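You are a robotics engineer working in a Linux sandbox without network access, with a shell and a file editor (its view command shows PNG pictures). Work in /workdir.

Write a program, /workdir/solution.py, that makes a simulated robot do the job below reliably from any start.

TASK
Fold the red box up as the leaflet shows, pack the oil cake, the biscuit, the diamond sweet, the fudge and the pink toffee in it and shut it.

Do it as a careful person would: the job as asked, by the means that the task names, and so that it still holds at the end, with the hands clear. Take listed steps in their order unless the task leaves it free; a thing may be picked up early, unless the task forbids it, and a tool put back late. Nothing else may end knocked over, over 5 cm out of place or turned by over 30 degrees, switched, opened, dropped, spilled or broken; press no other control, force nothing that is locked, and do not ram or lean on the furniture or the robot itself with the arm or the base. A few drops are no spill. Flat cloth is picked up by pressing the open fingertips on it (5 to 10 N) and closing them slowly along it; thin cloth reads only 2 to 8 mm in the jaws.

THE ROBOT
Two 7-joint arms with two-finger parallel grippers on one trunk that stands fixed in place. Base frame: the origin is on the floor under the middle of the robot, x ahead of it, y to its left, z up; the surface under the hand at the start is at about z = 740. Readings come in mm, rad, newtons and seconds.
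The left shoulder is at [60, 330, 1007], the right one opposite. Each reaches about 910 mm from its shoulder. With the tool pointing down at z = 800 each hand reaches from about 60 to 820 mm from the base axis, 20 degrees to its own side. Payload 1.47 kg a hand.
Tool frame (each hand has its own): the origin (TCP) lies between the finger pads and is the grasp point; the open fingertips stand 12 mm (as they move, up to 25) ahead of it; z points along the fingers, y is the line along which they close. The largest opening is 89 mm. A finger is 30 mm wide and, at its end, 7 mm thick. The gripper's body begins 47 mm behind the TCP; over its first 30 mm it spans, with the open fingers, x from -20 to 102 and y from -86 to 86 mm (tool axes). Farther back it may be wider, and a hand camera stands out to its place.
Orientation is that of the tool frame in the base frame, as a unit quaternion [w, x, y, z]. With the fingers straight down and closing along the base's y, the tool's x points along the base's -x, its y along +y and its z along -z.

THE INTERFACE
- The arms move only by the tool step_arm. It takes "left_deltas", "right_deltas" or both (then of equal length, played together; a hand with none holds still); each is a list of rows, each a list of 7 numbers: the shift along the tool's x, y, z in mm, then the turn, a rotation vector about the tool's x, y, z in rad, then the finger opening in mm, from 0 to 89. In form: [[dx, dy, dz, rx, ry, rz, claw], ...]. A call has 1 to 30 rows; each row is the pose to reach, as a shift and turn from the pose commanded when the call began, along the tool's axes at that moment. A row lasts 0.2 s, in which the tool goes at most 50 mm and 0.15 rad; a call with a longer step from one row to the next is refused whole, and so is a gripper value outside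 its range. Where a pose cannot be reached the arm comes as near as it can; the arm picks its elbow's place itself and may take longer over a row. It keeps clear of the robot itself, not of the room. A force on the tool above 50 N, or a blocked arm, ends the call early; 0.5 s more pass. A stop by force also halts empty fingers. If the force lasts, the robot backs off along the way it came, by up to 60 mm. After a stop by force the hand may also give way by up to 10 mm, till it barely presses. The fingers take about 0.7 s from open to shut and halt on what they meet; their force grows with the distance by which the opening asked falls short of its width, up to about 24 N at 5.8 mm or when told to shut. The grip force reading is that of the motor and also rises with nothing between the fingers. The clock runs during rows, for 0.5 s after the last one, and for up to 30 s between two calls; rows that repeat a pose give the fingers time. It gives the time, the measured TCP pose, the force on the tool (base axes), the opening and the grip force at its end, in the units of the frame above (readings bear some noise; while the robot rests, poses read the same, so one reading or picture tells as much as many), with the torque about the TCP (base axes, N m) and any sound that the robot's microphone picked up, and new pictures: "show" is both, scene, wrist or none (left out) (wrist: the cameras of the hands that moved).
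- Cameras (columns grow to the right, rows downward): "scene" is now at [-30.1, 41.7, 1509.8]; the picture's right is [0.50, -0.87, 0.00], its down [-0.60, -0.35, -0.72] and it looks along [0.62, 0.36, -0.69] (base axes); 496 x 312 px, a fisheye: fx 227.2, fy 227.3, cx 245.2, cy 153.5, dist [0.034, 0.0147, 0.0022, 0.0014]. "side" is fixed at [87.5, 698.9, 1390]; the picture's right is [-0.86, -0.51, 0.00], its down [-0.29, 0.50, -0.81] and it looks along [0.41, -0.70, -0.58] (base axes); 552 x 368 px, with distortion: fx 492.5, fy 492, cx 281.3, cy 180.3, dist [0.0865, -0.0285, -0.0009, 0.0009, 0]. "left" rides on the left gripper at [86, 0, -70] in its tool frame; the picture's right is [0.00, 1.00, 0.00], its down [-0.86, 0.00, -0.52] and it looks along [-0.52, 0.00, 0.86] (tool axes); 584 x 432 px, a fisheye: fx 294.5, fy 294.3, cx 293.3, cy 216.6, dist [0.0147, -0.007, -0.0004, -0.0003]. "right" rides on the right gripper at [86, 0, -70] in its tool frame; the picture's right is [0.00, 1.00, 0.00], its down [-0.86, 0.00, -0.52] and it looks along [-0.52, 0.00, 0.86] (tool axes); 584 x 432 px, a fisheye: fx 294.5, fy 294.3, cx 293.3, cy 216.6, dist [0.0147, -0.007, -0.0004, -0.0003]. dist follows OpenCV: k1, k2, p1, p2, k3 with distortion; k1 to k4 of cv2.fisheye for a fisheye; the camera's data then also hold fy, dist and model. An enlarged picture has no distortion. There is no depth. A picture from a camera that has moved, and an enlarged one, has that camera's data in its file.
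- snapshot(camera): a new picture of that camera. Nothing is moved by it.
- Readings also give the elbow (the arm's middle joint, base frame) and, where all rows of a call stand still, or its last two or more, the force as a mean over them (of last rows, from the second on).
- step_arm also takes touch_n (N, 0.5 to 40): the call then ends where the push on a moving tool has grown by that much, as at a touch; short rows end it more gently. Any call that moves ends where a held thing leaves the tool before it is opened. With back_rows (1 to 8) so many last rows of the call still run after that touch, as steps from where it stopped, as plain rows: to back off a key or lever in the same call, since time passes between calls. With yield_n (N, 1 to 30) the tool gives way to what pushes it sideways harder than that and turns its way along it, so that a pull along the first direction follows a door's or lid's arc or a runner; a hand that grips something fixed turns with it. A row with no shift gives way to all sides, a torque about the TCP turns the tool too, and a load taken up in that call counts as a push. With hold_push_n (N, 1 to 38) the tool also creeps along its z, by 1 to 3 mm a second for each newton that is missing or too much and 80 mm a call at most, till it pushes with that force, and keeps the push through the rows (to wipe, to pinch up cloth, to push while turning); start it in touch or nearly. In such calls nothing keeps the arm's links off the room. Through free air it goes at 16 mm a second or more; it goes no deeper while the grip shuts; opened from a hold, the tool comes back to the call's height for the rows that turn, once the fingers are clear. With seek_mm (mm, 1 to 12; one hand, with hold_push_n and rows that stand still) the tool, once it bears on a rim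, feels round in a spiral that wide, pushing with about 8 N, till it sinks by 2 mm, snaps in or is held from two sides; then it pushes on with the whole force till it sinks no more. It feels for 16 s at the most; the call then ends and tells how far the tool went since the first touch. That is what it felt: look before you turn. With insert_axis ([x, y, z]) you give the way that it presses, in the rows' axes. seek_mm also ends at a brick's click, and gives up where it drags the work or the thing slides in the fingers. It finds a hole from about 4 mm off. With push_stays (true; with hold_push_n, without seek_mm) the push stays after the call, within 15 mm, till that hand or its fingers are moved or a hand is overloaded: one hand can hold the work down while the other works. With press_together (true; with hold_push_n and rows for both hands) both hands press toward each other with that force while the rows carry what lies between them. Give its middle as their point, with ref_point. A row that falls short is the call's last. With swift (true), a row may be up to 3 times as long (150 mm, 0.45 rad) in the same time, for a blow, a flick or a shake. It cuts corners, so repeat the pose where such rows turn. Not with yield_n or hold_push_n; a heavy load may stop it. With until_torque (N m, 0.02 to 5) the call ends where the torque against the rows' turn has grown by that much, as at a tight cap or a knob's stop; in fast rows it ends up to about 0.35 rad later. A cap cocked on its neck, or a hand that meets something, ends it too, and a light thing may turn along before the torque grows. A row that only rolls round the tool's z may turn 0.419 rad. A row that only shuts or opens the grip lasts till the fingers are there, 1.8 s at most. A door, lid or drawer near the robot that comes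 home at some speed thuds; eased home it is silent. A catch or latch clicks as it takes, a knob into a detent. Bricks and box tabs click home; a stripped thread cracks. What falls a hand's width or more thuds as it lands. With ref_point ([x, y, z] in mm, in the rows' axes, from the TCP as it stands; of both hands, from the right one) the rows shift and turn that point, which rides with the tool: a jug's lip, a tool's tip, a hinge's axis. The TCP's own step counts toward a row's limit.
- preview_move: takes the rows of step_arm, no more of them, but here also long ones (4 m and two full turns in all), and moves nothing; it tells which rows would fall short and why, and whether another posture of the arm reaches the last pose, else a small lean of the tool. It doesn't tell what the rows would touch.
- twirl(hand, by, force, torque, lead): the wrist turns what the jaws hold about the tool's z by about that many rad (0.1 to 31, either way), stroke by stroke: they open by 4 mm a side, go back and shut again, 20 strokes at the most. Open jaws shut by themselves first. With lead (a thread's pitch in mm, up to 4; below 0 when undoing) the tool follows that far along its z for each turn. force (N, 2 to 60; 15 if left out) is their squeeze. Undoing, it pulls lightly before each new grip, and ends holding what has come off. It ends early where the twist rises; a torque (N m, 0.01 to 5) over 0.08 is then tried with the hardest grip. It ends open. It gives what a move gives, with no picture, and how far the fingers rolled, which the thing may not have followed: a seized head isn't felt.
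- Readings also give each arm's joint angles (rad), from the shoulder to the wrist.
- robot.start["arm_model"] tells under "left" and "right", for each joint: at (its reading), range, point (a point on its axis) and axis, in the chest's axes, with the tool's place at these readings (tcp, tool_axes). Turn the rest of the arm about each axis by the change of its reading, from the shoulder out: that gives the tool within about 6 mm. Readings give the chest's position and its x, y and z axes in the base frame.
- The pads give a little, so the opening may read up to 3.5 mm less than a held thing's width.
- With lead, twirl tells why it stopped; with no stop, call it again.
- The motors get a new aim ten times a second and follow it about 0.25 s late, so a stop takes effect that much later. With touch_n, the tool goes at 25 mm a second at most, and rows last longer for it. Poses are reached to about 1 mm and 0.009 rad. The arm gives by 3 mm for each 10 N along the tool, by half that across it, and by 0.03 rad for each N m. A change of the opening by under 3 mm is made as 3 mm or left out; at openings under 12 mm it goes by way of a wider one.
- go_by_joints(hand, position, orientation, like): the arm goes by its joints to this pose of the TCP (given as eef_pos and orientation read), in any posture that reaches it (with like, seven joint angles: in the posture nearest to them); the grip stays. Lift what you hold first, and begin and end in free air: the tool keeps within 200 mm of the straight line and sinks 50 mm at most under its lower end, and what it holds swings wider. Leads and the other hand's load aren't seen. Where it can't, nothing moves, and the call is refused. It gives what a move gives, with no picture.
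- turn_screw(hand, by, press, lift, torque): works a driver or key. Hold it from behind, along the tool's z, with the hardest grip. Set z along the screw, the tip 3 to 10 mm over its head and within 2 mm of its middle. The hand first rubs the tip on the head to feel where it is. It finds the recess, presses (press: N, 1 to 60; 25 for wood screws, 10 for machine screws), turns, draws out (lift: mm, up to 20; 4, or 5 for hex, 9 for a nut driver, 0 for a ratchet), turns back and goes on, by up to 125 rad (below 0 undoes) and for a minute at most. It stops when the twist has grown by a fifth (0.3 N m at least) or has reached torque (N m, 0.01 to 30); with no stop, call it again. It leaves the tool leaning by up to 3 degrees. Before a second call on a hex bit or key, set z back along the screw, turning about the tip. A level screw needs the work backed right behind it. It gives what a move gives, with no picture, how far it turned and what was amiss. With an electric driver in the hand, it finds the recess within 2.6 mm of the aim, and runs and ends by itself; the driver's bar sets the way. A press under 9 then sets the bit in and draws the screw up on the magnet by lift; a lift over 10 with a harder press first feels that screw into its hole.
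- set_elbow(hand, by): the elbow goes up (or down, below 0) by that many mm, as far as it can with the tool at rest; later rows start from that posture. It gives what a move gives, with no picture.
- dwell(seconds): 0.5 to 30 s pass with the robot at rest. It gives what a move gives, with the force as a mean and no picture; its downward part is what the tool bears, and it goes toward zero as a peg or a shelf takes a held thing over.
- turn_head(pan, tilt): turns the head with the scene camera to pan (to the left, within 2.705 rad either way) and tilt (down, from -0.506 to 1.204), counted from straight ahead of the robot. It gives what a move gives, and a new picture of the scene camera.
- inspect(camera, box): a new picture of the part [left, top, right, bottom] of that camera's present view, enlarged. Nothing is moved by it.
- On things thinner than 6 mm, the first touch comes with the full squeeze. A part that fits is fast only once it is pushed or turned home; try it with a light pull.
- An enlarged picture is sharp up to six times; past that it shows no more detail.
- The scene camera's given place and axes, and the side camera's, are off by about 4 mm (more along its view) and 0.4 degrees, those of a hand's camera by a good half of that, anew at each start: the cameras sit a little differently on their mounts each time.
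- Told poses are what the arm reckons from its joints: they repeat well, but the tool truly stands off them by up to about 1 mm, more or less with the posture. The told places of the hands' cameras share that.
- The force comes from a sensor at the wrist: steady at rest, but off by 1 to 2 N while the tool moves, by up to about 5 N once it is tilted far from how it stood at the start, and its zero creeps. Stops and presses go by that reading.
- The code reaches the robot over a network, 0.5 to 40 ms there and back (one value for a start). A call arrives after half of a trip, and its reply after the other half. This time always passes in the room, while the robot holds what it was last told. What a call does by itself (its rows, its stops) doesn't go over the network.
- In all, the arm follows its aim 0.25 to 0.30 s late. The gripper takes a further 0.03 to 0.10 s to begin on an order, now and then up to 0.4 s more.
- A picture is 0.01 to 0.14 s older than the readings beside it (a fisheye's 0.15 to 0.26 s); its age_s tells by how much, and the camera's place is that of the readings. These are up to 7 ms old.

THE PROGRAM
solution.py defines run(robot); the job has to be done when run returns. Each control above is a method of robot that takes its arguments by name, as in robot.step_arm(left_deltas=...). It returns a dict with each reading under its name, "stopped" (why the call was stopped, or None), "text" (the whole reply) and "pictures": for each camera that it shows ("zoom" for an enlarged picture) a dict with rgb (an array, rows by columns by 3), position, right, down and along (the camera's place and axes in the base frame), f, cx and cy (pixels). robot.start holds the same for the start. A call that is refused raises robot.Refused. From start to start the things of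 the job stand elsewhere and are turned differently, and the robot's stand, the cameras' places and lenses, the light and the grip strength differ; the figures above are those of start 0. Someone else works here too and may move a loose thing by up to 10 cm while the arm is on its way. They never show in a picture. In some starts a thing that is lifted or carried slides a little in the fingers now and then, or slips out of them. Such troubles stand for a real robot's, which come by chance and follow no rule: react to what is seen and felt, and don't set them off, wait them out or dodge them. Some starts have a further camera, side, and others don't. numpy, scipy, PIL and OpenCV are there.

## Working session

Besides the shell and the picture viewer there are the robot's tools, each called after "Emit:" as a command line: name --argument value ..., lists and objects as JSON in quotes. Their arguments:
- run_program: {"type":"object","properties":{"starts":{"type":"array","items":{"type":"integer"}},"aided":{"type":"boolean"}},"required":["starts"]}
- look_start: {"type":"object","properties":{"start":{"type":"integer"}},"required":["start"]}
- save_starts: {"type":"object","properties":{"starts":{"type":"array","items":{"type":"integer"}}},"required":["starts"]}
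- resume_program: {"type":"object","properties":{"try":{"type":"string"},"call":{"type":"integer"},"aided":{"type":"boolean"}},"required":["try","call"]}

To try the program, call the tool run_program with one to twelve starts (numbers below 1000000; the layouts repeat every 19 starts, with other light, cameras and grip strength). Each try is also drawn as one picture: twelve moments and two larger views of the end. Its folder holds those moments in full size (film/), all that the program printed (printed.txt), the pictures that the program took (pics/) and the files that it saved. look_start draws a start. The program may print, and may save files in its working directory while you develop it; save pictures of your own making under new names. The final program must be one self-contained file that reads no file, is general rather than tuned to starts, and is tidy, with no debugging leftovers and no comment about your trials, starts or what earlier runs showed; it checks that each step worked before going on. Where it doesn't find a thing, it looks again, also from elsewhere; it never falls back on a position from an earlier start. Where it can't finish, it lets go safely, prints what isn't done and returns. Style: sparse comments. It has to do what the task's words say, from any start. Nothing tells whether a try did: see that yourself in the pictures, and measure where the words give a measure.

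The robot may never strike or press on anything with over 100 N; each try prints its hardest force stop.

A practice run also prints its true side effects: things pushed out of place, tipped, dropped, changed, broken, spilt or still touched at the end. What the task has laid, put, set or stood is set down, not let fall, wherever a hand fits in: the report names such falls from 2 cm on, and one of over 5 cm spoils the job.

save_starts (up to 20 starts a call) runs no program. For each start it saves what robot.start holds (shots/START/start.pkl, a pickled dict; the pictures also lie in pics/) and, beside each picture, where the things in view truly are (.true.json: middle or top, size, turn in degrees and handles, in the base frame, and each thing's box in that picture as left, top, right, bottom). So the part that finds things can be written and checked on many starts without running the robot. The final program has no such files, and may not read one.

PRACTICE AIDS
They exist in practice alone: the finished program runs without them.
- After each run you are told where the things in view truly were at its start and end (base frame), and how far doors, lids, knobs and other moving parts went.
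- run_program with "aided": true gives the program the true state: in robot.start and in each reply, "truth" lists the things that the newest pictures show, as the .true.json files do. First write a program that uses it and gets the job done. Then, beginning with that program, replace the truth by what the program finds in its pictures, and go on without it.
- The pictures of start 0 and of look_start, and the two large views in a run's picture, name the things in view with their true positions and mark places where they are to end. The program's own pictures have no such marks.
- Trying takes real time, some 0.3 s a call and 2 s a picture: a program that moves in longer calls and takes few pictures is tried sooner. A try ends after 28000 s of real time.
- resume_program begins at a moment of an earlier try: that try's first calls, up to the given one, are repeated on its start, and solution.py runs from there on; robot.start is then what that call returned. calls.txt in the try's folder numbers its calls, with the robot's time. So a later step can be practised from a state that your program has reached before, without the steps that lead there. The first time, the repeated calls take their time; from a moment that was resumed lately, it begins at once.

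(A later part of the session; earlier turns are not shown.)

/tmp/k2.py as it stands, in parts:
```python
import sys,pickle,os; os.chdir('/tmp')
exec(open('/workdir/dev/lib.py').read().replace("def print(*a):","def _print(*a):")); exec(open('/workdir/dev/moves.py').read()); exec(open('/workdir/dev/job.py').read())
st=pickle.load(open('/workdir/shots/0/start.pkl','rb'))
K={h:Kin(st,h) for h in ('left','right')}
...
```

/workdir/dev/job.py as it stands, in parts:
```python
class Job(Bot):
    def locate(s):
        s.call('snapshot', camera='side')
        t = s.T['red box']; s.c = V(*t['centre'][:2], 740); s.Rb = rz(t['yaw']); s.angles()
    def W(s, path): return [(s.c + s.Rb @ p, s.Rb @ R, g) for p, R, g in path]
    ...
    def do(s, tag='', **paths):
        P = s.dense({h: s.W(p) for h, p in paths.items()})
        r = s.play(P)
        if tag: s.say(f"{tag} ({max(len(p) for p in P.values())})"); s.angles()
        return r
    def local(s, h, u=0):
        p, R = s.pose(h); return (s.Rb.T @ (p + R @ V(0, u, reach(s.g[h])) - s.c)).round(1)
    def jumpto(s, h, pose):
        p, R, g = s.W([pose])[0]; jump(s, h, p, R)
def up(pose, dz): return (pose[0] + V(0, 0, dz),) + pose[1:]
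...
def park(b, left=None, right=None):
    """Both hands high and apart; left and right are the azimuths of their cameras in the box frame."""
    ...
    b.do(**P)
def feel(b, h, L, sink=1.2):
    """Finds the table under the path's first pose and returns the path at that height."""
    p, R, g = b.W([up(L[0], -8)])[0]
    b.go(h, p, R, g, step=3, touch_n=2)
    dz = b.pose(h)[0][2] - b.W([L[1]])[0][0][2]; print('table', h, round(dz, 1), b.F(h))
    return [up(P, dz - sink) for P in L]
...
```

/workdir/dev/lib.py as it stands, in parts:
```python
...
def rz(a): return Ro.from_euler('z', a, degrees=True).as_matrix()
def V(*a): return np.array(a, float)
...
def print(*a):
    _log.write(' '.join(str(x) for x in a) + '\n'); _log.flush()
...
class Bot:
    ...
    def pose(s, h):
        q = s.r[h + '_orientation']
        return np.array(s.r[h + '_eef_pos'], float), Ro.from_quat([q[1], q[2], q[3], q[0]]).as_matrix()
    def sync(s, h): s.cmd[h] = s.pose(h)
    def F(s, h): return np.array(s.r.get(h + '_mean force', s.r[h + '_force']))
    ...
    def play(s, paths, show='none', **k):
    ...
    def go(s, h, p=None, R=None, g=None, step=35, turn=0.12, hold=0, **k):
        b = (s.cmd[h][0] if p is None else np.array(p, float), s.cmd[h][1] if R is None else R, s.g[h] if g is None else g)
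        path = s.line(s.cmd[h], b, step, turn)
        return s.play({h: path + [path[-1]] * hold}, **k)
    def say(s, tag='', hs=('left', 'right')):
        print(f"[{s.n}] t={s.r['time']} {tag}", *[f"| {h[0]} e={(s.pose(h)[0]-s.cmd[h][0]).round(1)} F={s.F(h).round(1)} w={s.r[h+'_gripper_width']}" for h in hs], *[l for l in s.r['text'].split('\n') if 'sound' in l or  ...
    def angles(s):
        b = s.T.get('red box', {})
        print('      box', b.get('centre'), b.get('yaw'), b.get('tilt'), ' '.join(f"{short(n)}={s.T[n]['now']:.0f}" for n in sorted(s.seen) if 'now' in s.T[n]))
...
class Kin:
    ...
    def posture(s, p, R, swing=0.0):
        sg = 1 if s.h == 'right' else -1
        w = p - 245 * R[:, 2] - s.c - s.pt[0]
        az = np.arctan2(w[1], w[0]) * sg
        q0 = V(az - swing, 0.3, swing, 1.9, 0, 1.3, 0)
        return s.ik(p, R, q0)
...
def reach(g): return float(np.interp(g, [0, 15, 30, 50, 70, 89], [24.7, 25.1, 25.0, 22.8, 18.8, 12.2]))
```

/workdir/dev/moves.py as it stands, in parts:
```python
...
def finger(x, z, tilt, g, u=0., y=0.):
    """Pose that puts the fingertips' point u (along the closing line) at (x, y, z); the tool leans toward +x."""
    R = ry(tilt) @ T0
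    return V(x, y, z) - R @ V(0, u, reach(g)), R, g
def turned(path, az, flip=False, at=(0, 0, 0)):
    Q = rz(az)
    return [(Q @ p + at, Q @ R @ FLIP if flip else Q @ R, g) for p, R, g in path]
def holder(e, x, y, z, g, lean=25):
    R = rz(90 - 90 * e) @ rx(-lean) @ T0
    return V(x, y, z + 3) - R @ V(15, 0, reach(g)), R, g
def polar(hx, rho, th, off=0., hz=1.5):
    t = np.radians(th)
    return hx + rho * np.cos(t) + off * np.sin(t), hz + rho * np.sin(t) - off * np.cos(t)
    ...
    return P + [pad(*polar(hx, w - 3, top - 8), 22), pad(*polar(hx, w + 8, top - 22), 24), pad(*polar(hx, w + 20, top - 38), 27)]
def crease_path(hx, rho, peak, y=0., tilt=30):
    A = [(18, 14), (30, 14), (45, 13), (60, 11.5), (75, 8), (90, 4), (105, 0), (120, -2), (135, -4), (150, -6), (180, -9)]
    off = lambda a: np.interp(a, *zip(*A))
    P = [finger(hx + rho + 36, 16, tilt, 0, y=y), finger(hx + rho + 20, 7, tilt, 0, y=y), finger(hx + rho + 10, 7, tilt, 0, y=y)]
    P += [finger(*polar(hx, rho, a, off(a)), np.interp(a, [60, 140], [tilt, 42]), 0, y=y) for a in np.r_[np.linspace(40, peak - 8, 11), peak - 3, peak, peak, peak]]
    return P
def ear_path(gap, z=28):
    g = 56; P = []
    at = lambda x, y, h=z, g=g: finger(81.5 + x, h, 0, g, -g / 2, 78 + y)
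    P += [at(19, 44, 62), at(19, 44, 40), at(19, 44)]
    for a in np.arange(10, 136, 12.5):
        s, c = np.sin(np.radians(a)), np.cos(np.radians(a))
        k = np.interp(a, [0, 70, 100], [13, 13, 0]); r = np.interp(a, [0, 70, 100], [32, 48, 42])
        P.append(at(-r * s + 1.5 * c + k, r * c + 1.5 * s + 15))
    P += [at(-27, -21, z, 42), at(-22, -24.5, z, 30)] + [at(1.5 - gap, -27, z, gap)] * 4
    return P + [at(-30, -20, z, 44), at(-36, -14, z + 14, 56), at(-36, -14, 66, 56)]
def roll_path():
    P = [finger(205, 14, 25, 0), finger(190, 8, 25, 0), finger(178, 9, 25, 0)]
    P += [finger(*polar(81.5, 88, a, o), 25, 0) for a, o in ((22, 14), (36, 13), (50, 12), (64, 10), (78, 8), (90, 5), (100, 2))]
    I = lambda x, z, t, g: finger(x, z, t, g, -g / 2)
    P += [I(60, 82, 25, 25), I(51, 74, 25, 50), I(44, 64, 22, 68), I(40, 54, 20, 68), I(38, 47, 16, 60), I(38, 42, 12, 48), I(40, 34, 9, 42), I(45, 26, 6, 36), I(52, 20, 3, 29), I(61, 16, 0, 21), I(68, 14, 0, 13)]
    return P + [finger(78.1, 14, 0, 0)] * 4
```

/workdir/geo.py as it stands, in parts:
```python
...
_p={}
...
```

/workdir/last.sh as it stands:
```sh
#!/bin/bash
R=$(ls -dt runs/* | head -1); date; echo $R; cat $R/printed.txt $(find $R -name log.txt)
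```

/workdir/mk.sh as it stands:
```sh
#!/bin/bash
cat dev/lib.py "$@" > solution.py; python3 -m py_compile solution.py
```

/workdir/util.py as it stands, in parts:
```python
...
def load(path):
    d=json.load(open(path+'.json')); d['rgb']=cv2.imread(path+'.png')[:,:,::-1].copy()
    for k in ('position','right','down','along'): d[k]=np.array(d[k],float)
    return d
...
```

```bash
cd /workdir && python3 - <<'EOF'
s=open('dev/job.py').read()
i=s.index('def feel(')
s=s[:i]+'''def Fb(b, h): return (b.Rb.T @ b.F(h)).round(1)
def touch(b, h, pose, n=1.5):
    b.go(h, *b.W([pose])[0], step=3, touch_n=n)
def hold(b, h, H, steps=(9, 17, 24, 28)):
    touch(b, h, up(H, -8), 2)
    for n in steps:
        d = b.F(h) * V(1, 1, 0); p, R = b.pose(h); b.sync(h)
        b.play({h: [(p + d * t, R, H[2]) for t in (.5, 1, 1, 1, 1)]}, hold_push_n=n, push_stays=True)
    print('   hold', h, Fb(b, h))
def unhold(b, h, H, dz=30):
    p, R = b.pose(h); b.sync(h)
    b.play({h: [(p + V(0, 0, z), R, H[2]) for z in (8, 20, dz, dz)]}); b.say('unhold', [h]); b.sync(h)
def lift(b, w, T, hx, width, N, top, n=12):
    g = 40; out = b.Rb @ T([(V(1, 0, 0), np.eye(3), 0)])[0][0]
    pad = lambda x, z: T([finger(x, z, 6, g, g / 2)])[0]
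    e = hx + width
    touch(b, w, pad(e + 8, -5)); z = b.local(w, 0)[2] - 2.1 - 1.5; print('   z0', z + 1.5)
    bite = 4.5
    b.do(**{w: [pad(e + x, z) for x in (6, 3, -.5, -bite, -bite, -bite)]})
    for _ in range(3):
        miss = N - b.F(w) @ out
        if abs(miss) < 1: break
        bite += np.clip(miss / 1.4, -3, 5); b.do(**{w: [pad(e - bite, z)] * 3})
    print('   bite', round(bite, 1), Fb(b, w))
    r = width - bite
    b.do('lift', **{w: [pad(hx + r * np.cos(t), z + 1.5 * min(1, t * 10) + (r + 3) * np.sin(t)) for t in np.radians(np.r_[np.linspace(0, top, n + 1)[1:], top])]})
    t = np.radians(top)
    b.do(**{w: [pad(hx + (width + d) * np.cos(t) + a, (width + d) * np.sin(t) + c) for d, a, c in ((-1, 0, 0), (2, 6, -2), (2, 25, -5))]}); b.angles()
def side(b, sx, peak=160):
    w, h = ('left', 'right') if sx > 0 else ('right', 'left')
    H = holder(sx, -20 * sx, 0, 0, 0); T = lambda P: turned(P, 90 - 90 * sx, sx < 0)
    S = T([finger(139.5, 4, 6, 40, 20)])[0]; C = T(crease_path(81.5, 36, peak, -15))
    b.do(**{h: [up(H, 60), up(H, 4)], w: [up(S, 90), S]}); hold(b, h, H)
    lift(b, w, T, 81.5, 50, 12.5, 52)
    if b.T['red box ' + ('right' if sx > 0 else 'left') + ' side']['now'] < 10: raise SystemExit
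    b.do('crease', **{w: C[:9]}); b.do('crease', **{w: C[9:]}); print(b.local(w))
    b.do('off', **{w: T([finger(*polar(81.5, 40, a, 12), 35, 0, y=-15) for a in (140, 115, 90, 75)] + [finger(125, 90, 20, 0)])})
    unhold(b, h, H)
def ear(b, sx, e, gap=20):
    w, h = ('right', 'left') if e > 0 else ('left', 'right'); H = holder(-e, -20 * sx, -30 * e, 0, 50)
    M = np.diag([sx, e, 1.]); P = [(M @ p, R, g) for p, R, g in ear_path(gap)]
    b.do(**{w: [up(P[0], 25), P[0]], h: [up(H, 70 if b.cmd[h][0][2] > 810 else 10), up(H, 4)]}); hold(b, h, H, (9, 17, 22))
    b.do('ear', **{w: P[1:10]}); b.do('ear', **{w: P[10:14]}); b.do('ear', **{w: P[14:-3]})
    b.do('off', **{w: P[-3:] + [up(P[-1], 20)]}); unhold(b, h, H)
def front(b):
    H = holder(1, 0, 35, 0, 50); T = lambda P: turned(P, -90, True)
    S = T([finger(194, 4, 6, 40, 20)])[0]; C = T(roll_path())
    b.do(right=[up(H, 70), up(H, 4)], left=[up(S, 90), S]); hold(b, 'right', H)
    lift(b, 'left', T, 81.5, 104.5, 7, 50)
    if b.T['red box front wall']['now'] < 5: raise SystemExit
    b.do('roll', left=C[:10]); b.do('roll', left=C[10:15]); b.do('roll', left=C[15:])
    b.do('off', left=T([finger(70, 16, 0, 40)] * 2 + [finger(70, 90, 0, 40)])); unhold(b, 'right', H, 70)
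'''
open('dev/job.py','w').write(s)
EOF
cat > dev/e10.py <<'EOF'
def run(robot):
    b = Job(robot); b.locate()
    if b.r['time'] < 1: b.jumpto('right', finger(0, 190, 0, 0, y=170)); b.jumpto('left', finger(0, 190, 0, 0, y=-170))
    side(b, 1); park(b, left=270); b.locate()
    side(b, -1); park(b); b.locate()
EOF
./mk.sh dev/moves.py dev/job.py dev/e10.py
```

```text
(no output)
```

Emit:
resume_program --try "021_start14" --call 3 --aided true

```text
start 14: the program ran to its end; ended at 71 s after 37 calls; force stops 0; side effects: none; picture: runs/028_start14/film.png
truly, at the start (base frame, mm): red box middle [522.0, -128.0, 741.0], turned 170.0 degrees; oil cake middle [601.0, 210.0, 762.0], turned 91.0 degrees; red box inside top [522.0, -130.0, 743.0], turned 170.0 degrees; biscuit middle [562.0, 137.0, 756.0], turned 91.0 degrees; diamond sweet middle [519.0, 208.0, 756.0], turned 99.0 degrees; fudge middle [480.0, 135.0, 758.0], turned 175.0 degrees; pink toffee middle [437.0, 206.0, 757.0], turned 84.0 degrees; red box right side middle [417.0, -110.0, 741.0], turned to -0.0 degrees (shut 90.0, open 0.0); red box front wall middle [541.0, -23.0, 741.0], turned to -0.0 degrees (shut 90.0, open 0.0); red box right front ear middle [436.0, -4.0, 741.0], turned to -0.0 degrees (shut 90.0, open 0.0); red box wall top middle [546.0, 5.0, 741.0], turned to -0.0 degrees (shut 90.0, open 0.0); red box back wall middle [503.0, -233.0, 741.0], turned to -0.0 degrees (shut 90.0, open 0.0); red box left side middle [627.0, -147.0, 741.0], turned to -0.0 degrees (shut 90.0, open 0.0); red box inner wall middle [550.0, 33.0, 741.0], turned to 0.0 degrees (shut 90.0, open 0.0); red box right back ear middle [399.0, -214.0, 741.0], turned to 0.0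 degrees (shut 90.0, open 0.0); red box left front ear middle [646.0, -41.0, 741.0], turned to -0.0 degrees (shut 90.0, open 0.0)
truly, at the end (base frame, mm): red box middle [515.0, -127.0, 741.0], turned 171.0 degrees; oil cake middle [601.0, 210.0, 762.0], turned 91.0 degrees; red box inside top [515.0, -129.0, 743.0], turned 171.0 degrees; biscuit middle [562.0, 137.0, 756.0], turned 91.0 degrees; diamond sweet middle [519.0, 208.0, 756.0], turned 99.0 degrees; fudge middle [480.0, 135.0, 758.0], turned 175.0 degrees; pink toffee middle [437.0, 206.0, 757.0], turned 84.0 degrees; red box lid middle [481.0, -333.0, 742.0], turned to -0.0 degrees (shut 90.0, open 0.0); red box back wall middle [498.0, -232.0, 742.0], turned to 0.0 degrees (shut 90.0, open 0.0); red box left lid wing middle [576.0, -351.0, 742.0], turned to 0.0 degrees (shut 90.0, open 0.0); red box left back ear middle [602.0, -249.0, 747.0], turned to 0.1 degrees (shut 90.0, open 0.0); red box inner wall middle [542.0, 34.0, 742.0], turned to -0.0 degrees (shut 90.0, open 0.0); red box wall top middle [538.0, 6.0, 742.0], turned to -0.0 degrees (shut 90.0, open 0.0); red box front wall middle [533.0, -22.0, 742.0], turned to 0.0 degrees (shut 90.0, open 0.0); red box right back ear middle [403.0, -214.0, 764.0], turned to -21.4 degrees (shut 90.0, open 0.0); red box right front ear middle [437.0, -7.0, 764.0], turned to -20.4 degrees (shut 90.0, open 0.0)
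truly, parts that move: red box right side turns from 90 (shut) to 0 (open) degrees: -0 at the start, -0 to 151.6 on the way, 77.2 at the end; red box front wall turns from 90 (shut) to 0 (open) degrees: -0 at the start, -0 to -0 on the way, 0 at the end; red box right front ear turns from 90 (shut) to 0 (open) degrees: -0 at the start, -43.1 to -0 on the way, -20.4 at the end; red box wall top turns from 90 (shut) to 0 (open) degrees: -0 at the start, -0 to -0 on the way, -0 at the end; red box back wall turns from 90 (shut) to 0 (open) degrees: -0 at the start, -0 to 0.1 on the way, 0 at the end; red box left side turns from 90 (shut) to 0 (open) degrees: -0 at the start, -0 to 49.8 on the way, 13.3 at the end; red box inner wall turns from 90 (shut) to 0 (open) degrees: 0 at the start, 0 to 0 on the way, -0 at the end; red box right back ear turns from 90 (shut) to 0 (open) degrees: 0 at the start, -43.1 to 0.1 on the way, -21.4 at the end
```

```bash
cd /workdir && ./last.sh | cut -c1-300
```

```text
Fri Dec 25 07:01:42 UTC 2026
runs/028_start14
      box [522.0, -128.0, 741.0] 170.0 0 BW=-0 FW=-0 IW=0 LFE=-0 LLW=0 L=0 RBE=0 RLW=0 WT=-0
   hold right [ 1.1  1.8 29.3]
   z0 0.5
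   bite 11.1 [12.3 -1.5  7. ]
[12] t=26.8 lift (13) | l e=[-8.3 -0.2 -0.7] F=[-11.8   4.1   5.4] w=42.8 | r e=[1.5 0.1 0.1] F=[ 1.1 -1.4 28.6] w=0.0
      box [525.0, -127.0, 741.0] 170.0 0 BW=0 FW=0 LBE=0 LFE=0 LS=0 RBE=0 RFE=0 RS=42 WT=-0
      box [525.0, -127.0, 741.0] 170.0 0 BW=0 FW=0 LBE=0 LFE=0 LS=0 RBE=0 RFE=0 RS=16 WT=-0
[14] t=31.0 crease (11) | l e=[-3.  -1.2  0.8] F=[-3.8  0.8  1.2] w=0.0 | r e=[2.  0.  0.1] F=[ 0.4 -2.1 31. ] w=0.0
      box [525.0, -127.0, 741.0] 170.0 0 BW=0 FW=0 LBE=0 LFE=0 LS=0 RBE=0 RFE=0 RS=91 WT=-0
[15] t=33.4 crease (9) | l e=[-3.4 -1.1 11. ] F=[-12.7  10.4  24.9] w=0.0 | r e=[ 2.1 -0.2  0.1] F=[ 1.6 -2.  29.8] w=0.0
      box [525.0, -127.0, 741.0] 170.0 0 BW=0 FW=0 LBE=0 LFE=0 LS=0 RBE=-43 RFE=-43 RS=152 WT=-0
[ 48.3 -13.3  18.4]
[16] t=35.3 off (6) | l e=[-1.1 -0.6 -0. ] F=[ 0.4  0.4 -0.1] w=0.0 | r e=[ 2.1 -0.2  0.1] F=[ 0.5 -2.2 30.8] w=0.0
      box [525.0, -127.0, 741.0] 170.0 0 BW=0 FW=0 LBE=0 LFE=0 LS=0 RBE=-22 RFE=-22 RS=78 WT=-0
[17] t=36.7 unhold | r e=[ -9.2   0.9 -20.1] F=[0.1 0.1 0.2] w=0.0
      box [520.0, -128.0, 742.0] 170.0 0 BW=0 FW=0 IW=-0 LFE=0 LLW=0 L=-0 RBE=-22 RFE=-21 WT=-0
   hold left [ 1.8 -3.  28.2]
   z0 0.8999999999999999
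   bite 7.8 [-11.8  -1.6   0.1]
[30] t=61.5 lift (13) | l e=[-0.7 -0.1  0. ] F=[-2.4  4.2 29.3] w=0.0 | r e=[ 3.9 -2.3  2.9] F=[ 6.8 -2.   2.4] w=41.1
      box [520.0, -130.0, 741.0] 170.0 0 BW=0 FW=0 LBE=0 LFE=0 LS=50 RBE=-22 RFE=-21 RS=78 WT=-0
      box [520.0, -130.0, 741.0] 170.0 0 BW=0 FW=0 LBE=0 LFE=0 LS=21 RBE=-22 RFE=-21 RS=78 WT=-0
[32] t=64.2 crease (11) | l e=[-0.7 -0.1  0. ] F=[-1.3  2.9 28.6] w=0.0 | r e=[ 58.   -6.2 -13.8] F=[-0.2 -0.1  0.2] w=0.0
      box [520.0, -130.0, 741.0] 170.0 0 BW=0 FW=0 LBE=0 LFE=0 LS=21 RBE=-22 RFE=-21 RS=78 WT=-0
[33] t=65.6 crease (9) | l e=[-0.7 -0.1  0. ] F=[-1.4  2.9 28.8] w=0.0 | r e=[70.7 -9.1  3.6] F=[0.6 0.1 1.7] w=0.0
      box [520.0, -130.0, 741.0] 170.0 0 BW=0 FW=0 LBE=0 LFE=0 LS=4 RBE=-22 RFE=-21 RS=78 WT=-0
[-121.6   11.7    7.3]
[34] t=66.9 off (6) | l e=[-0.7 -0.1  0. ] F=[-1.1  2.8 28.7] w=0.0 | r e=[ 25.2 -16.3 -39.4] F=[-0.4 -0.1  0.2] w=0.0
      box [520.0, -130.0, 741.0] 170.0 0 BW=0 FW=0 LBE=0 LFE=0 LS=13 RBE=-22 RFE=-21 RS=78 WT=-0
[35] t=68.3 unhold | l e=[ -7.7   2.7 -23.4] F=[ 0.   0.3 -0.4] w=0.0
      box [515.0, -127.0, 741.0] 171.0 0 BW=0 FW=0 IW=-0 LBE=0 LLW=0 L=-0 RBE=-21 RFE=-20 WT=-0
```

```bash
cd /workdir && cat /tmp/k2.py | head -50; cat > /tmp/r.py <<'EOF'
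import pickle,sys,os
os.chdir('/tmp')
exec(open('/workdir/dev/lib.py').read().replace("def print(*a)","def _p(*a)")); exec(open('/workdir/dev/moves.py').read())
st=pickle.load(open('/workdir/shots/14/start.pkl','rb')); K=Kin(st,'right'); print(K.lim)
c=V(520,-130,740); Rb=rz(170)
for tilt in (10,15,20,25,30):
    p,R,g=turned([finger(140,7,tilt,0,y=-15)],180,True)[0]
    q,e=K.posture(c+Rb@p,Rb@R); print(tilt,q,round(e,3), np.linalg.norm(c+Rb@p-247*(Rb@R)[:,2]-V(60,-330,1007)))
EOF
python3 /tmp/r.py
```

```text
import sys,pickle,os; os.chdir('/tmp')
exec(open('/workdir/dev/lib.py').read().replace("def print(*a):","def _print(*a):")); exec(open('/workdir/dev/moves.py').read()); exec(open('/workdir/dev/job.py').read())
st=pickle.load(open('/workdir/shots/0/start.pkl','rb'))
K={h:Kin(st,h) for h in ('left','right')}
print(K['left'].lim.T)
def show(name,h,pose,c,yaw,sw=0):
    p=V(*c,740)+rz(yaw)@pose[0]; R=rz(yaw)@pose[1]
    q,e=K[h].posture(p,R,sw); P=K[h].fk(q)[2]
    print(f'{name:10s}',h[0],q,round(e,3),'elbow',P[3].round(),'wrist',P[5].round())

for c,yaw in (((440,-80),180),((500,-260),180),((500,-200),205),((520,-128),165)):
    print(c,yaw)
    for fl in (False,True):
        T=lambda P: turned(P,0,fl)
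        show('lift','left',T(lift_path(81.5,50,8,70,14))[0],c,yaw)
        show('crease0','left',T(crease_path(81.5,36,160))[0],c,yaw)
        show('crease1','left',T(crease_path(81.5,36,160))[-1],c,yaw)
    show('holdR','right',holder(1,-18,0,0,0),c,yaw)
[[-3.05  3.05]
 [-2.02  2.06]
 [-3.05  3.05]
 [-0.05  3.16]
 [-3.05  3.05]
 [-1.66  3.11]
 [-3.05  3.05]]
10 [0.23 0.87 0.01 1.3  0.07 1.13 1.95] 0.0 659.6982477034445
15 [0.21 0.97 0.02 1.12 0.09 1.3  1.94] 0.0 680.9609477677644
20 [0.2  1.1  0.02 0.88 0.11 1.48 1.93] 0.0 701.8937919239677
25 [0.17 1.34 0.08 0.46 0.08 1.75 1.95] 0.01 722.3729795018584
30 [0.14 1.21 0.13 0.71 0.06 1.7  1.95] 0.082 742.2865395068253
```

```bash
cd /workdir && python3 - <<'EOF'
s=open('dev/moves.py').read()
i=s.index('def crease_path'); j=s.index('def ear_path')
s=s[:i]+'''def crease_path(hx, rho, peak, y=0.):
    P = [finger(hx + x, z, t, 0, y=y) for x, z, t in ((72, 24, 12), (68, 9, 14), (62, 6, 15), (57, 6, 15), (53, 9, 15), (48.5, 14, 15), (44.5, 19, 15), (40, 23, 16), (35, 26, 17), (29.5, 29, 18), (18, 33, 20))]
    off = lambda a: np.interp(a, (90, 105, 120, 135, 150), (4, 0, -2, -3, -4))
    return P + [finger(*polar(hx, rho, a, off(a)), np.interp(a, [90, 140], [23, 36]), 0, y=y) for a in np.r_[np.linspace(90, peak - 3, 6), peak, peak, peak]]
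'''+s[j:]
open('dev/moves.py','w').write(s)
s=open('dev/job.py').read()
i=s.index('def hold('); j=s.index('def lift(')
s=s[:i]+'''def hold(b, h, H, steps=(9, 17, 24, 28)):
    touch(b, h, up(H, -8), 2); b.sunk = b.pose(h)[1][:, 2] * steps[-1] * .8
    for n in steps:
        d = b.F(h) * V(1, 1, 0); p, R = b.pose(h); b.sync(h); b.sunk += d
        b.play({h: [(p + d * t, R, H[2]) for t in (.5, 1, 1, 1, 1)]}, hold_push_n=n, push_stays=True)
    print('   hold', h, Fb(b, h), b.sunk)
def unhold(b, h, H, dz=20):
    p, R = b.pose(h); b.cmd[h] = (p + b.sunk, R)
    b.play({h: [(x, R, H[2]) for x in (p + b.sunk * .5, p, p + V(0, 0, 8), p + V(0, 0, dz), p + V(0, 0, dz))]}); b.say('unhold', [h]); b.sync(h)
'''+s[j:]
s=s.replace("def side(b, sx, peak=160)","def side(b, sx, peak=141)").replace("C[:9]","C[:12]").replace("C[9:]","C[12:]").replace("for a in (140, 115, 90, 75)] + [finger(125, 90, 20, 0)]","for a in (125, 105, 85)] + [finger(115, 50, 20, 0), finger(125, 90, 10, 0)]").replace("finger(*polar(81.5, 40, a, 12), 35,","finger(*polar(81.5, 40, a, 12), 30,")
open('dev/job.py','w').write(s)
EOF
cat > dev/e10.py <<'EOF'
def run(robot):
    b = Job(robot); b.locate()
    if b.r['time'] < 1: b.jumpto('right', finger(0, 190, 0, 0, y=170)); b.jumpto('left', finger(0, 190, 0, 0, y=-170))
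    side(b, 1); park(b, left=270); b.locate()
    side(b, -1); park(b); b.locate(); print('calls', b.n)
    for sx in (-1, 1): ear(b, sx, 1); b.locate()
    park(b, left=90); b.locate()
EOF
./mk.sh dev/moves.py dev/job.py dev/e10.py
```

```text
(no output)
```

Emit:
resume_program --try "021_start14" --call 3 --aided true

```text
start 14: the program ran to its end; ended at 117 s after 63 calls; force stops 0; side effects: none; picture: runs/029_start14/film.png
truly, at the start (base frame, mm): red box middle [522.0, -128.0, 741.0], turned 170.0 degrees; oil cake middle [601.0, 210.0, 762.0], turned 91.0 degrees; red box inside top [522.0, -130.0, 743.0], turned 170.0 degrees; biscuit middle [562.0, 137.0, 756.0], turned 91.0 degrees; diamond sweet middle [519.0, 208.0, 756.0], turned 99.0 degrees; fudge middle [480.0, 135.0, 758.0], turned 175.0 degrees; pink toffee middle [437.0, 206.0, 757.0], turned 84.0 degrees; red box right side middle [417.0, -110.0, 741.0], turned to -0.0 degrees (shut 90.0, open 0.0); red box front wall middle [541.0, -23.0, 741.0], turned to -0.0 degrees (shut 90.0, open 0.0); red box right front ear middle [436.0, -4.0, 741.0], turned to -0.0 degrees (shut 90.0, open 0.0); red box wall top middle [546.0, 5.0, 741.0], turned to -0.0 degrees (shut 90.0, open 0.0); red box back wall middle [503.0, -233.0, 741.0], turned to -0.0 degrees (shut 90.0, open 0.0); red box left side middle [627.0, -147.0, 741.0], turned to -0.0 degrees (shut 90.0, open 0.0); red box inner wall middle [550.0, 33.0, 741.0], turned to 0.0 degrees (shut 90.0, open 0.0); red box right back ear middle [399.0, -214.0, 741.0], turned to 0.0 degrees (shut 90.0, open 0.0); red box left front ear middle [646.0, -41.0, 741.0], turned to -0.0 degrees (shut 90.0, open 0.0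)
truly, at the end (base frame, mm): red box middle [533.0, -128.0, 741.0], turned 175.0 degrees; oil cake middle [601.0, 210.0, 762.0], turned 91.0 degrees; red box inside top [533.0, -129.0, 743.0], turned 175.0 degrees; biscuit middle [562.0, 137.0, 756.0], turned 91.0 degrees; diamond sweet middle [519.0, 208.0, 756.0], turned 99.0 degrees; fudge middle [480.0, 135.0, 758.0], turned 175.0 degrees; pink toffee middle [437.0, 206.0, 757.0], turned 84.0 degrees; red box inner wall middle [546.0, 35.0, 742.0], turned to -0.0 degrees (shut 90.0, open 0.0); red box wall top middle [543.0, 7.0, 742.0], turned to -0.0 degrees (shut 90.0, open 0.0); red box front wall middle [541.0, -21.0, 742.0], turned to 0.2 degrees (shut 90.0, open 0.0); red box back wall middle [524.0, -234.0, 742.0], turned to 0.0 degrees (shut 90.0, open 0.0); red box lid middle [516.0, -335.0, 742.0], turned to -0.0 degrees (shut 90.0, open 0.0); red box left front ear middle [631.0, -28.0, 765.0], turned to -0.2 degrees (shut 90.0, open 0.0); red box left back ear middle [613.0, -241.0, 765.0], turned to 0.9 degrees (shut 90.0, open 0.0); red box right back ear middle [419.0, -225.0, 748.0], turned to 0.0 degrees (shut 90.0, open 0.0); red box right front ear middle [436.0, -12.0, 748.0], turned to -0.0 degrees (shut 90.0, open 0.0)
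truly, parts that move: red box right side turns from 90 (shut) to 0 (open) degrees: -0 at the start, -0 to 40.3 on the way, 15 at the end; red box front wall turns from 90 (shut) to 0 (open) degrees: -0 at the start, -0 to 0.2 on the way, 0.2 at the end; red box right front ear turns from 90 (shut) to 0 (open) degrees: -0 at the start, -0 to -0 on the way, -0 at the end; red box wall top turns from 90 (shut) to 0 (open) degrees: -0 at the start, -0 to -0 on the way, -0 at the end; red box back wall turns from 90 (shut) to 0 (open) degrees: -0 at the start, -0.7 to 0.1 on the way, 0 at the end; red box left side turns from 90 (shut) to 0 (open) degrees: -0 at the start, -0 to 139.2 on the way, 71.3 at the end; red box inner wall turns from 90 (shut) to 0 (open) degrees: 0 at the start, 0 to 0 on the way, -0 at the end; red box right back ear turns from 90 (shut) to 0 (open) degrees: 0 at the start, 0 to 0.1 on the way, 0 at the end
```

```bash
cd /workdir && ./last.sh | cut -c1-300
```

```text
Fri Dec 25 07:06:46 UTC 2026
runs/029_start14
      box [522.0, -128.0, 741.0] 170.0 0 BW=-0 FW=-0 IW=0 LFE=-0 LLW=0 L=0 RBE=0 RLW=0 WT=-0
   hold right [ 2.   2.3 29.3] [ -5.75   1.27 -20.3 ]
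   z0 0.7999999999999998
   bite 11.8 [12.2 -1.5  7.2]
[12] t=26.7 lift (13) | l e=[-8.5  0.2 -1.2] F=[-11.2   3.6   4.5] w=42.5 | r e=[2.3 0.  0.1] F=[ 0.6 -1.8 29.1] w=0.0
      box [526.0, -127.0, 741.0] 170.0 0 BW=0 FW=0 LBE=0 LFE=0 LS=0 RBE=0 RFE=0 RS=40 WT=-0
      box [526.0, -127.0, 741.0] 170.0 0 BW=0 FW=0 LBE=0 LFE=0 LS=0 RBE=0 RFE=0 RS=15 WT=-0
[14] t=30.9 crease (12) | l e=[-1.  -0.2 -0.3] F=[-0.2  0.6 -0.1] w=0.0 | r e=[2.3 0.  0.1] F=[-0.4 -2.1 30.2] w=0.0
      box [526.0, -127.0, 741.0] 170.0 0 BW=0 FW=0 LBE=0 LFE=0 LS=0 RBE=0 RFE=0 RS=15 WT=-0
[15] t=33.1 crease (8) | l e=[-1.2  0.4 -0.7] F=[0.3 0.8 0.2] w=0.0 | r e=[2.4 0.  0.1] F=[-0.2 -1.9 30. ] w=0.0
      box [526.0, -127.0, 741.0] 170.0 0 BW=0 FW=0 LBE=0 LFE=0 LS=0 RBE=0 RFE=0 RS=15 WT=-0
[ 52.7 -15.1  20.8]
[16] t=35.2 off (7) | l e=[-1.  -0.1 -0.4] F=[ 0.1  0.4 -0.1] w=0.0 | r e=[2.4 0.  0.1] F=[-0.4 -2.  30.2] w=0.0
      box [526.0, -127.0, 741.0] 170.0 0 BW=0 FW=0 LBE=0 LFE=0 LS=0 RBE=0 RFE=0 RS=15 WT=-0
[17] t=36.8 unhold | r e=[-2.2 -1.6  0.7] F=[0.  0.1 0.2] w=0.0
      box [524.0, -128.0, 741.0] 170.0 0 BW=0 FW=0 IW=-0 LFE=0 L=-0 RBE=0 RFE=0 RLW=-0 WT=-0
   hold left [ 1.4 -2.9 28.7] [ -6.67   3.5  -20.33]
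   z0 0.8999999999999999
   bite 7.5 [-11.8  -1.8  -0.1]
[30] t=61.3 lift (13) | l e=[-0.3 -0.4  0.2] F=[-1.6  4.2 30.2] w=0.0 | r e=[-0.1  1.3 -0.5] F=[-0.1  0.   0.2] w=40.1
      box [525.0, -130.0, 741.0] 170.0 0 BW=0 FW=0 LBE=0 LFE=0 LS=17 RBE=0 RFE=0 RS=15 WT=-0
      box [525.0, -130.0, 741.0] 170.0 0 BW=0 FW=0 LBE=0 LFE=0 LS=17 RBE=0 RFE=-0 RS=15 WT=-0
[32] t=65.5 crease (12) | l e=[-0.4 -0.4  0.2] F=[-1.2  2.8 29.2] w=0.0 | r e=[ 1.5 -0.5  2.8] F=[ 3.2 -0.1  2.4] w=0.0
      box [525.0, -131.0, 741.0] 170.0 0 BW=0 FW=0 LBE=0 LFE=0 LS=93 RBE=0 RFE=-0 RS=15 WT=-0
[33] t=67.6 crease (8) | l e=[-0.4 -0.4  0.2] F=[-1.2  2.8 29.5] w=0.0 | r e=[ 3.4 -0.8  5.3] F=[ 3.2 -2.9  8.3] w=0.0
      box [525.0, -131.0, 741.0] 170.0 0 BW=0 FW=0 LBE=-9 LFE=-9 LS=139 RBE=0 RFE=-0 RS=15 WT=-0
[-55.1  15.1  26.6]
[34] t=70.4 off (7) | l e=[-0.4 -0.4  0.2] F=[-1.2  2.7 29.6] w=0.0 | r e=[ 0.6  0.8 -0.3] F=[0.  0.1 0.3] w=0.0
      box [525.0, -131.0, 741.0] 170.0 0 BW=0 FW=0 LBE=-0 LFE=-0 LS=71 RBE=0 RFE=-0 RS=15 WT=-0
[35] t=72.0 unhold | l e=[-0.2 -0.3 -4. ] F=[ 0.   0.2 -0.4] w=0.0
      box [524.0, -130.0, 741.0] 170.0 0 BW=0 FW=0 IW=-0 LBE=-0 LFE=-0 L=-0 RBE=0 RFE=-0 WT=-0
calls 37
   hold left [ 2.3 -3.  21.4] [ -4.87  -0.28 -15.94]
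[43] t=85.9 ear (9) | l e=[-0.1 -0.1 -0.1] F=[-2.3  4.  23. ] w=52.7 | r e=[-0.3  0.3 -0.4] F=[ 0.4 -0.4  0.5] w=56.4
      box [525.0, -132.0, 741.0] 170.0 0 BW=0 FW=0 LBE=2 LFE=-0 LLW=0 LS=72 RFE=-0 RS=15 WT=-0
[44] t=87.2 ear (4) | l e=[ 2.   2.6 -0.7] F=[-0.2  5.7 21.1] w=53.0 | r e=[-0.5 -0.1 -0.4] F=[ 0.3 -0.5  0.2] w=56.4
      box [533.0, -125.0, 741.0] 176.0 0 BW=0 FW=0 IW=-0 LBE=2 LFE=-0 LS=81 RFE=-0 RS=15 WT=-0
[45] t=89.0 ear (6) | l e=[ 1.8  2.6 -0.6] F=[-0.5  6.1 21.4] w=53.0 | r e=[ 2.6 -2.2  1.7] F=[ 3.9 -3.6  1.3] w=20.7
      box [533.0, -125.0, 742.0] 176.0 0 BW=-1 FW=0 IW=-0 LBE=5 LFE=-0 LS=112 RFE=-0 RS=15 WT=-0
[46] t=90.4 off (4) | l e=[ 1.6  2.3 -0.8] F=[-0.4  5.8 20.9] w=53.0 | r e=[-0.1  0.4 -0.5] F=[-0.1 -0.1 -0.1] w=56.1
      box [532.0, -125.0, 741.0] 176.0 0 BW=0 FW=0 IW=-0 LBE=1 LFE=-0 LS=71 RFE=-0 RS=15 WT=-0
    (left the tool)
[48] t=92.4 unhold | l e=[ 0.  -0.2  0. ] F=[-0.2  0.2 -0.5] w=50.0
      box [532.0, -125.0, 741.0] 176.0 0 BW=0 FW=0 IW=-0 LBE=1 LFE=-0 LS=71 RFE=-0 RS=15 WT=-0
   hold left [ 1.4 -3.5 21.1] [ -3.71   0.13 -15.94]
[55] t=102.7 ear (9) | l e=[-0.1  0.   0. ] F=[-1.7  4.3 22.6] w=52.7 | r e=[-0.5  0.3  0.1] F=[-0.1  0.   0.1] w=56.1
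      box [534.0, -128.0, 741.0] 175.0 0 BW=0 FW=0 IW=-0 LFE=-0 LS=71 RBE=0 RLW=0 RS=15 WT=-0
[56] t=104.1 ear (4) | l e=[-0.1 -0.1  0. ] F=[-1.4  3.9 22.1] w=52.7 | r e=[-0.3  0.6  0.6] F=[-0.2 -0.2  0.1] w=56.1
      box [534.0, -128.0, 741.0] 175.0 0 BW=0 FW=0 IW=-0 LBE=1 LFE=-0 LS=71 RBE=0 RS=15 WT=-0
[57] t=105.9 ear (6) | l e=[-0.1 -0.1  0. ] F=[-1.7  4.2 22.5] w=52.7 | r e=[-0.4  0.4  0.2] F=[-0.  -0.1  0.1] w=19.7
      box [534.0, -128.0, 741.0] 175.0 0 BW=0 FW=0 IW=-0 LBE=1 LFE=-0 LS=71 RBE=0 RS=15 WT=-0
[58] t=108.1 off (4) | l e=[-0.1 -0.1  0. ] F=[-1.6  4.1 22.5] w=52.7 | r e=[-0.4  0.6 -0.1] F=[-0.2  0.   0.1] w=55.8
      box [534.0, -128.0, 741.0] 175.0 0 BW=0 FW=0 IW=-0 LBE=1 LFE=-0 LS=71 RBE=0 RS=15 WT=-0
    (left the tool)
[60] t=110.2 unhold | l e=[0.2 0.1 0.2] F=[-0.1  0.1 -0.6] w=50.0
      box [533.0, -128.0, 741.0] 175.0 0 BW=0 FW=0 IW=-0 LBE=1 LFE=-0 LS=71 RBE=0 RS=15 WT=-0
      box [533.0, -128.0, 741.0] 175.0 0 BW=0 FW=0 IW=-0 LBE=1 LFE=-0 L=-0 RBE=0 RFE=-0 WT=-0
```

```bash
cd /workdir && python3 - <<'EOF'
s=open('dev/moves.py').read()
s=s.replace("((72, 24, 12), (68, 9, 14), (62, 6, 15), (57, 6, 15), (53, 9, 15), (48.5, 14, 15), (44.5, 19, 15), (40, 23, 16), (35, 26, 17), (29.5, 29, 18), (18, 33, 20))","((72, 24, 12), (68, 8, 15), (62, 5, 17), (55, 5, 17), (51, 6, 17), (48, 10, 17), (45, 15, 17), (40.5, 21, 17), (34.5, 26, 17), (27.5, 30, 18), (17.5, 33, 20))")
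i=s.index('def ear_path'); j=s.index('def roll_path')
s=s[:i]+'''def ear_path(gap, z=28):
    g = 66
    at = lambda x, y, h=z, g=g: finger(81.5 + x, h, 0, g, -g / 2, 78 + y)
    P = [at(37, 46, 64), at(37, 46, 40), at(37, 46)]
    for a in np.arange(0, 126, 12.5):
        s, c = np.sin(np.radians(a)), np.cos(np.radians(a))
        k = np.interp(a, [0, 70, 100], [13, 13, 0]); r = np.interp(a, [0, 70, 100], [32, 44, 42])
        P.append(at(10 - r * s + 1.5 * c + k, r * c + 1.5 * s + 15))
    P += [at(-25, -15, z, 50), at(-25, -20, z, 38)] + [at(3 - gap, -23, z, gap)] * 4
    return P + [at(-30, -14, z, 52), at(-32, -4, z + 16, 60), at(-32, -4, 72, 60)]
'''+s[j:]
open('dev/moves.py','w').write(s)
s=open('dev/job.py').read()
i=s.index('    r = width - bite'); j=s.index('def side(')
s=s[:i]+'''    def tip():
        p, R = b.pose(w); q = p + R @ V(0, 0, reach(g)) - b.c
        return q @ out + g / 2 + .8, q[2] - 2
    shift = tip()[0] + 1 - e; b.c += out * shift; bite += shift; print('   shift', round(shift, 1))
    r = width - bite
    arc = lambda A: [pad(hx + r * np.cos(t), z + 1.5 * min(1, t * 10) + (r + 3) * np.sin(t)) for t in np.radians(np.r_[A, A[-1]])]
    b.do('lift', **{w: arc(np.linspace(0, top - 20, 9)[1:])})
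    x, zz = tip(); now = np.degrees(np.arctan2(zz, x - hx)); print('   now', now, np.hypot(x - hx, zz))
    b.do('lift', **{w: arc(np.linspace(top - 20, 2 * top - 20 - now, 7)[1:])})
    t = np.radians(top)
    b.do(**{w: [pad(hx + (width + d) * np.cos(t) + a, (width + d) * np.sin(t) + c) for d, a, c in ((-1, 0, 0), (2, 6, -2), (2, 25, -5))]}); b.angles()
'''+s[j:]
s=s.replace("def side(b, sx, peak=141)","def side(b, sx, peak=143)").replace("b.do('crease', **{w: C[12:]});","b.do('crease', **{w: C[12:] + C[-1:] * (20 if sx < 0 else 0)});").replace("gap=20","gap=28").replace("-30 * e, 0, 50)","-30 * e, 0, 60)").replace("(9, 17, 22)","(9, 17, 24)")
open('dev/job.py','w').write(s)
EOF
./mk.sh dev/moves.py dev/job.py dev/e10.py
```

```text
(no output)
```

Emit:
resume_program --try "021_start14" --call 3 --aided true

```text
start 14: the program ran to its end; ended at 126 s after 66 calls; force stops 0; side effects: none; picture: runs/030_start14/film.png
truly, at the start (base frame, mm): red box middle [522.0, -128.0, 741.0], turned 170.0 degrees; oil cake middle [601.0, 210.0, 762.0], turned 91.0 degrees; red box inside top [522.0, -130.0, 743.0], turned 170.0 degrees; biscuit middle [562.0, 137.0, 756.0], turned 91.0 degrees; diamond sweet middle [519.0, 208.0, 756.0], turned 99.0 degrees; fudge middle [480.0, 135.0, 758.0], turned 175.0 degrees; pink toffee middle [437.0, 206.0, 757.0], turned 84.0 degrees; red box right side middle [417.0, -110.0, 741.0], turned to -0.0 degrees (shut 90.0, open 0.0); red box front wall middle [541.0, -23.0, 741.0], turned to -0.0 degrees (shut 90.0, open 0.0); red box right front ear middle [436.0, -4.0, 741.0], turned to -0.0 degrees (shut 90.0, open 0.0); red box wall top middle [546.0, 5.0, 741.0], turned to -0.0 degrees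 (shut 90.0, open 0.0); red box back wall middle [503.0, -233.0, 741.0], turned to -0.0 degrees (shut 90.0, open 0.0); red box left side middle [627.0, -147.0, 741.0], turned to -0.0 degrees (shut 90.0, open 0.0); red box inner wall middle [550.0, 33.0, 741.0], turned to 0.0 degrees (shut 90.0, open 0.0); red box right back ear middle [399.0, -214.0, 741.0], turned to 0.0 degrees (shut 90.0, open 0.0); red box left front ear middle [646.0, -41.0, 741.0], turned to -0.0 degrees (shut 90.0, open 0.0)
truly, at the end (base frame, mm): red box middle [525.0, -134.0, 742.0], turned 170.0 degrees; oil cake middle [601.0, 210.0, 762.0], turned 91.0 degrees; red box inside top [524.0, -136.0, 743.0], turned 170.0 degrees; biscuit middle [562.0, 137.0, 756.0], turned 91.0 degrees; diamond sweet middle [519.0, 208.0, 756.0], turned 99.0 degrees; fudge middle [480.0, 135.0, 758.0], turned 175.0 degrees; pink toffee middle [437.0, 206.0, 757.0], turned 84.0 degrees; red box inner wall middle [553.0, 27.0, 742.0], turned to -0.0 degrees (shut 90.0, open 0.0); red box wall top middle [548.0, -1.0, 742.0], turned to -0.0 degrees (shut 90.0, open 0.0); red box left back ear middle [571.0, -228.0, 773.0], turned to 77.5 degrees (shut 90.0, open 0.0); red box right back ear middle [444.0, -205.0, 776.0], turned to 78.5 degrees (shut 90.0, open 0.0); red box back wall middle [506.0, -239.0, 742.0], turned to -0.0 degrees (shut 90.0, open 0.0); red box front wall middle [543.0, -29.0, 742.0], turned to 0.0 degrees (shut 90.0, open 0.0); red box lid middle [488.0, -339.0, 741.0], turned to 0.0 degrees (shut 90.0, open 0.0); red box left front ear middle [631.0, -44.0, 766.0], turned to -0.1 degrees (shut 90.0, open 0.0); red box right front ear middle [453.0, -12.0, 764.0], turned to -0.1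 degrees (shut 90.0, open 0.0)
truly, parts that move: red box right side turns from 90 (shut) to 0 (open) degrees: -0 at the start, -0 to 141.5 on the way, 65 at the end; red box front wall turns from 90 (shut) to 0 (open) degrees: -0 at the start, -0 to -0 on the way, 0 at the end; red box right front ear turns from 90 (shut) to 0 (open) degrees: -0 at the start, -13.7 to -0 on the way, -0.1 at the end; red box wall top turns from 90 (shut) to 0 (open) degrees: -0 at the start, -0 to -0 on the way, -0 at the end; red box back wall turns from 90 (shut) to 0 (open) degrees: -0 at the start, -0 to 0.1 on the way, -0 at the end; red box left side turns from 90 (shut) to 0 (open) degrees: -0 at the start, -0 to 141.4 on the way, 73.8 at the end; red box inner wall turns from 90 (shut) to 0 (open) degrees: 0 at the start, 0 to 0 on the way, -0 at the end; red box right back ear turns from 90 (shut) to 0 (open) degrees: 0 at the start, -13.7 to 149.5 on the way, 78.5 at the end
```

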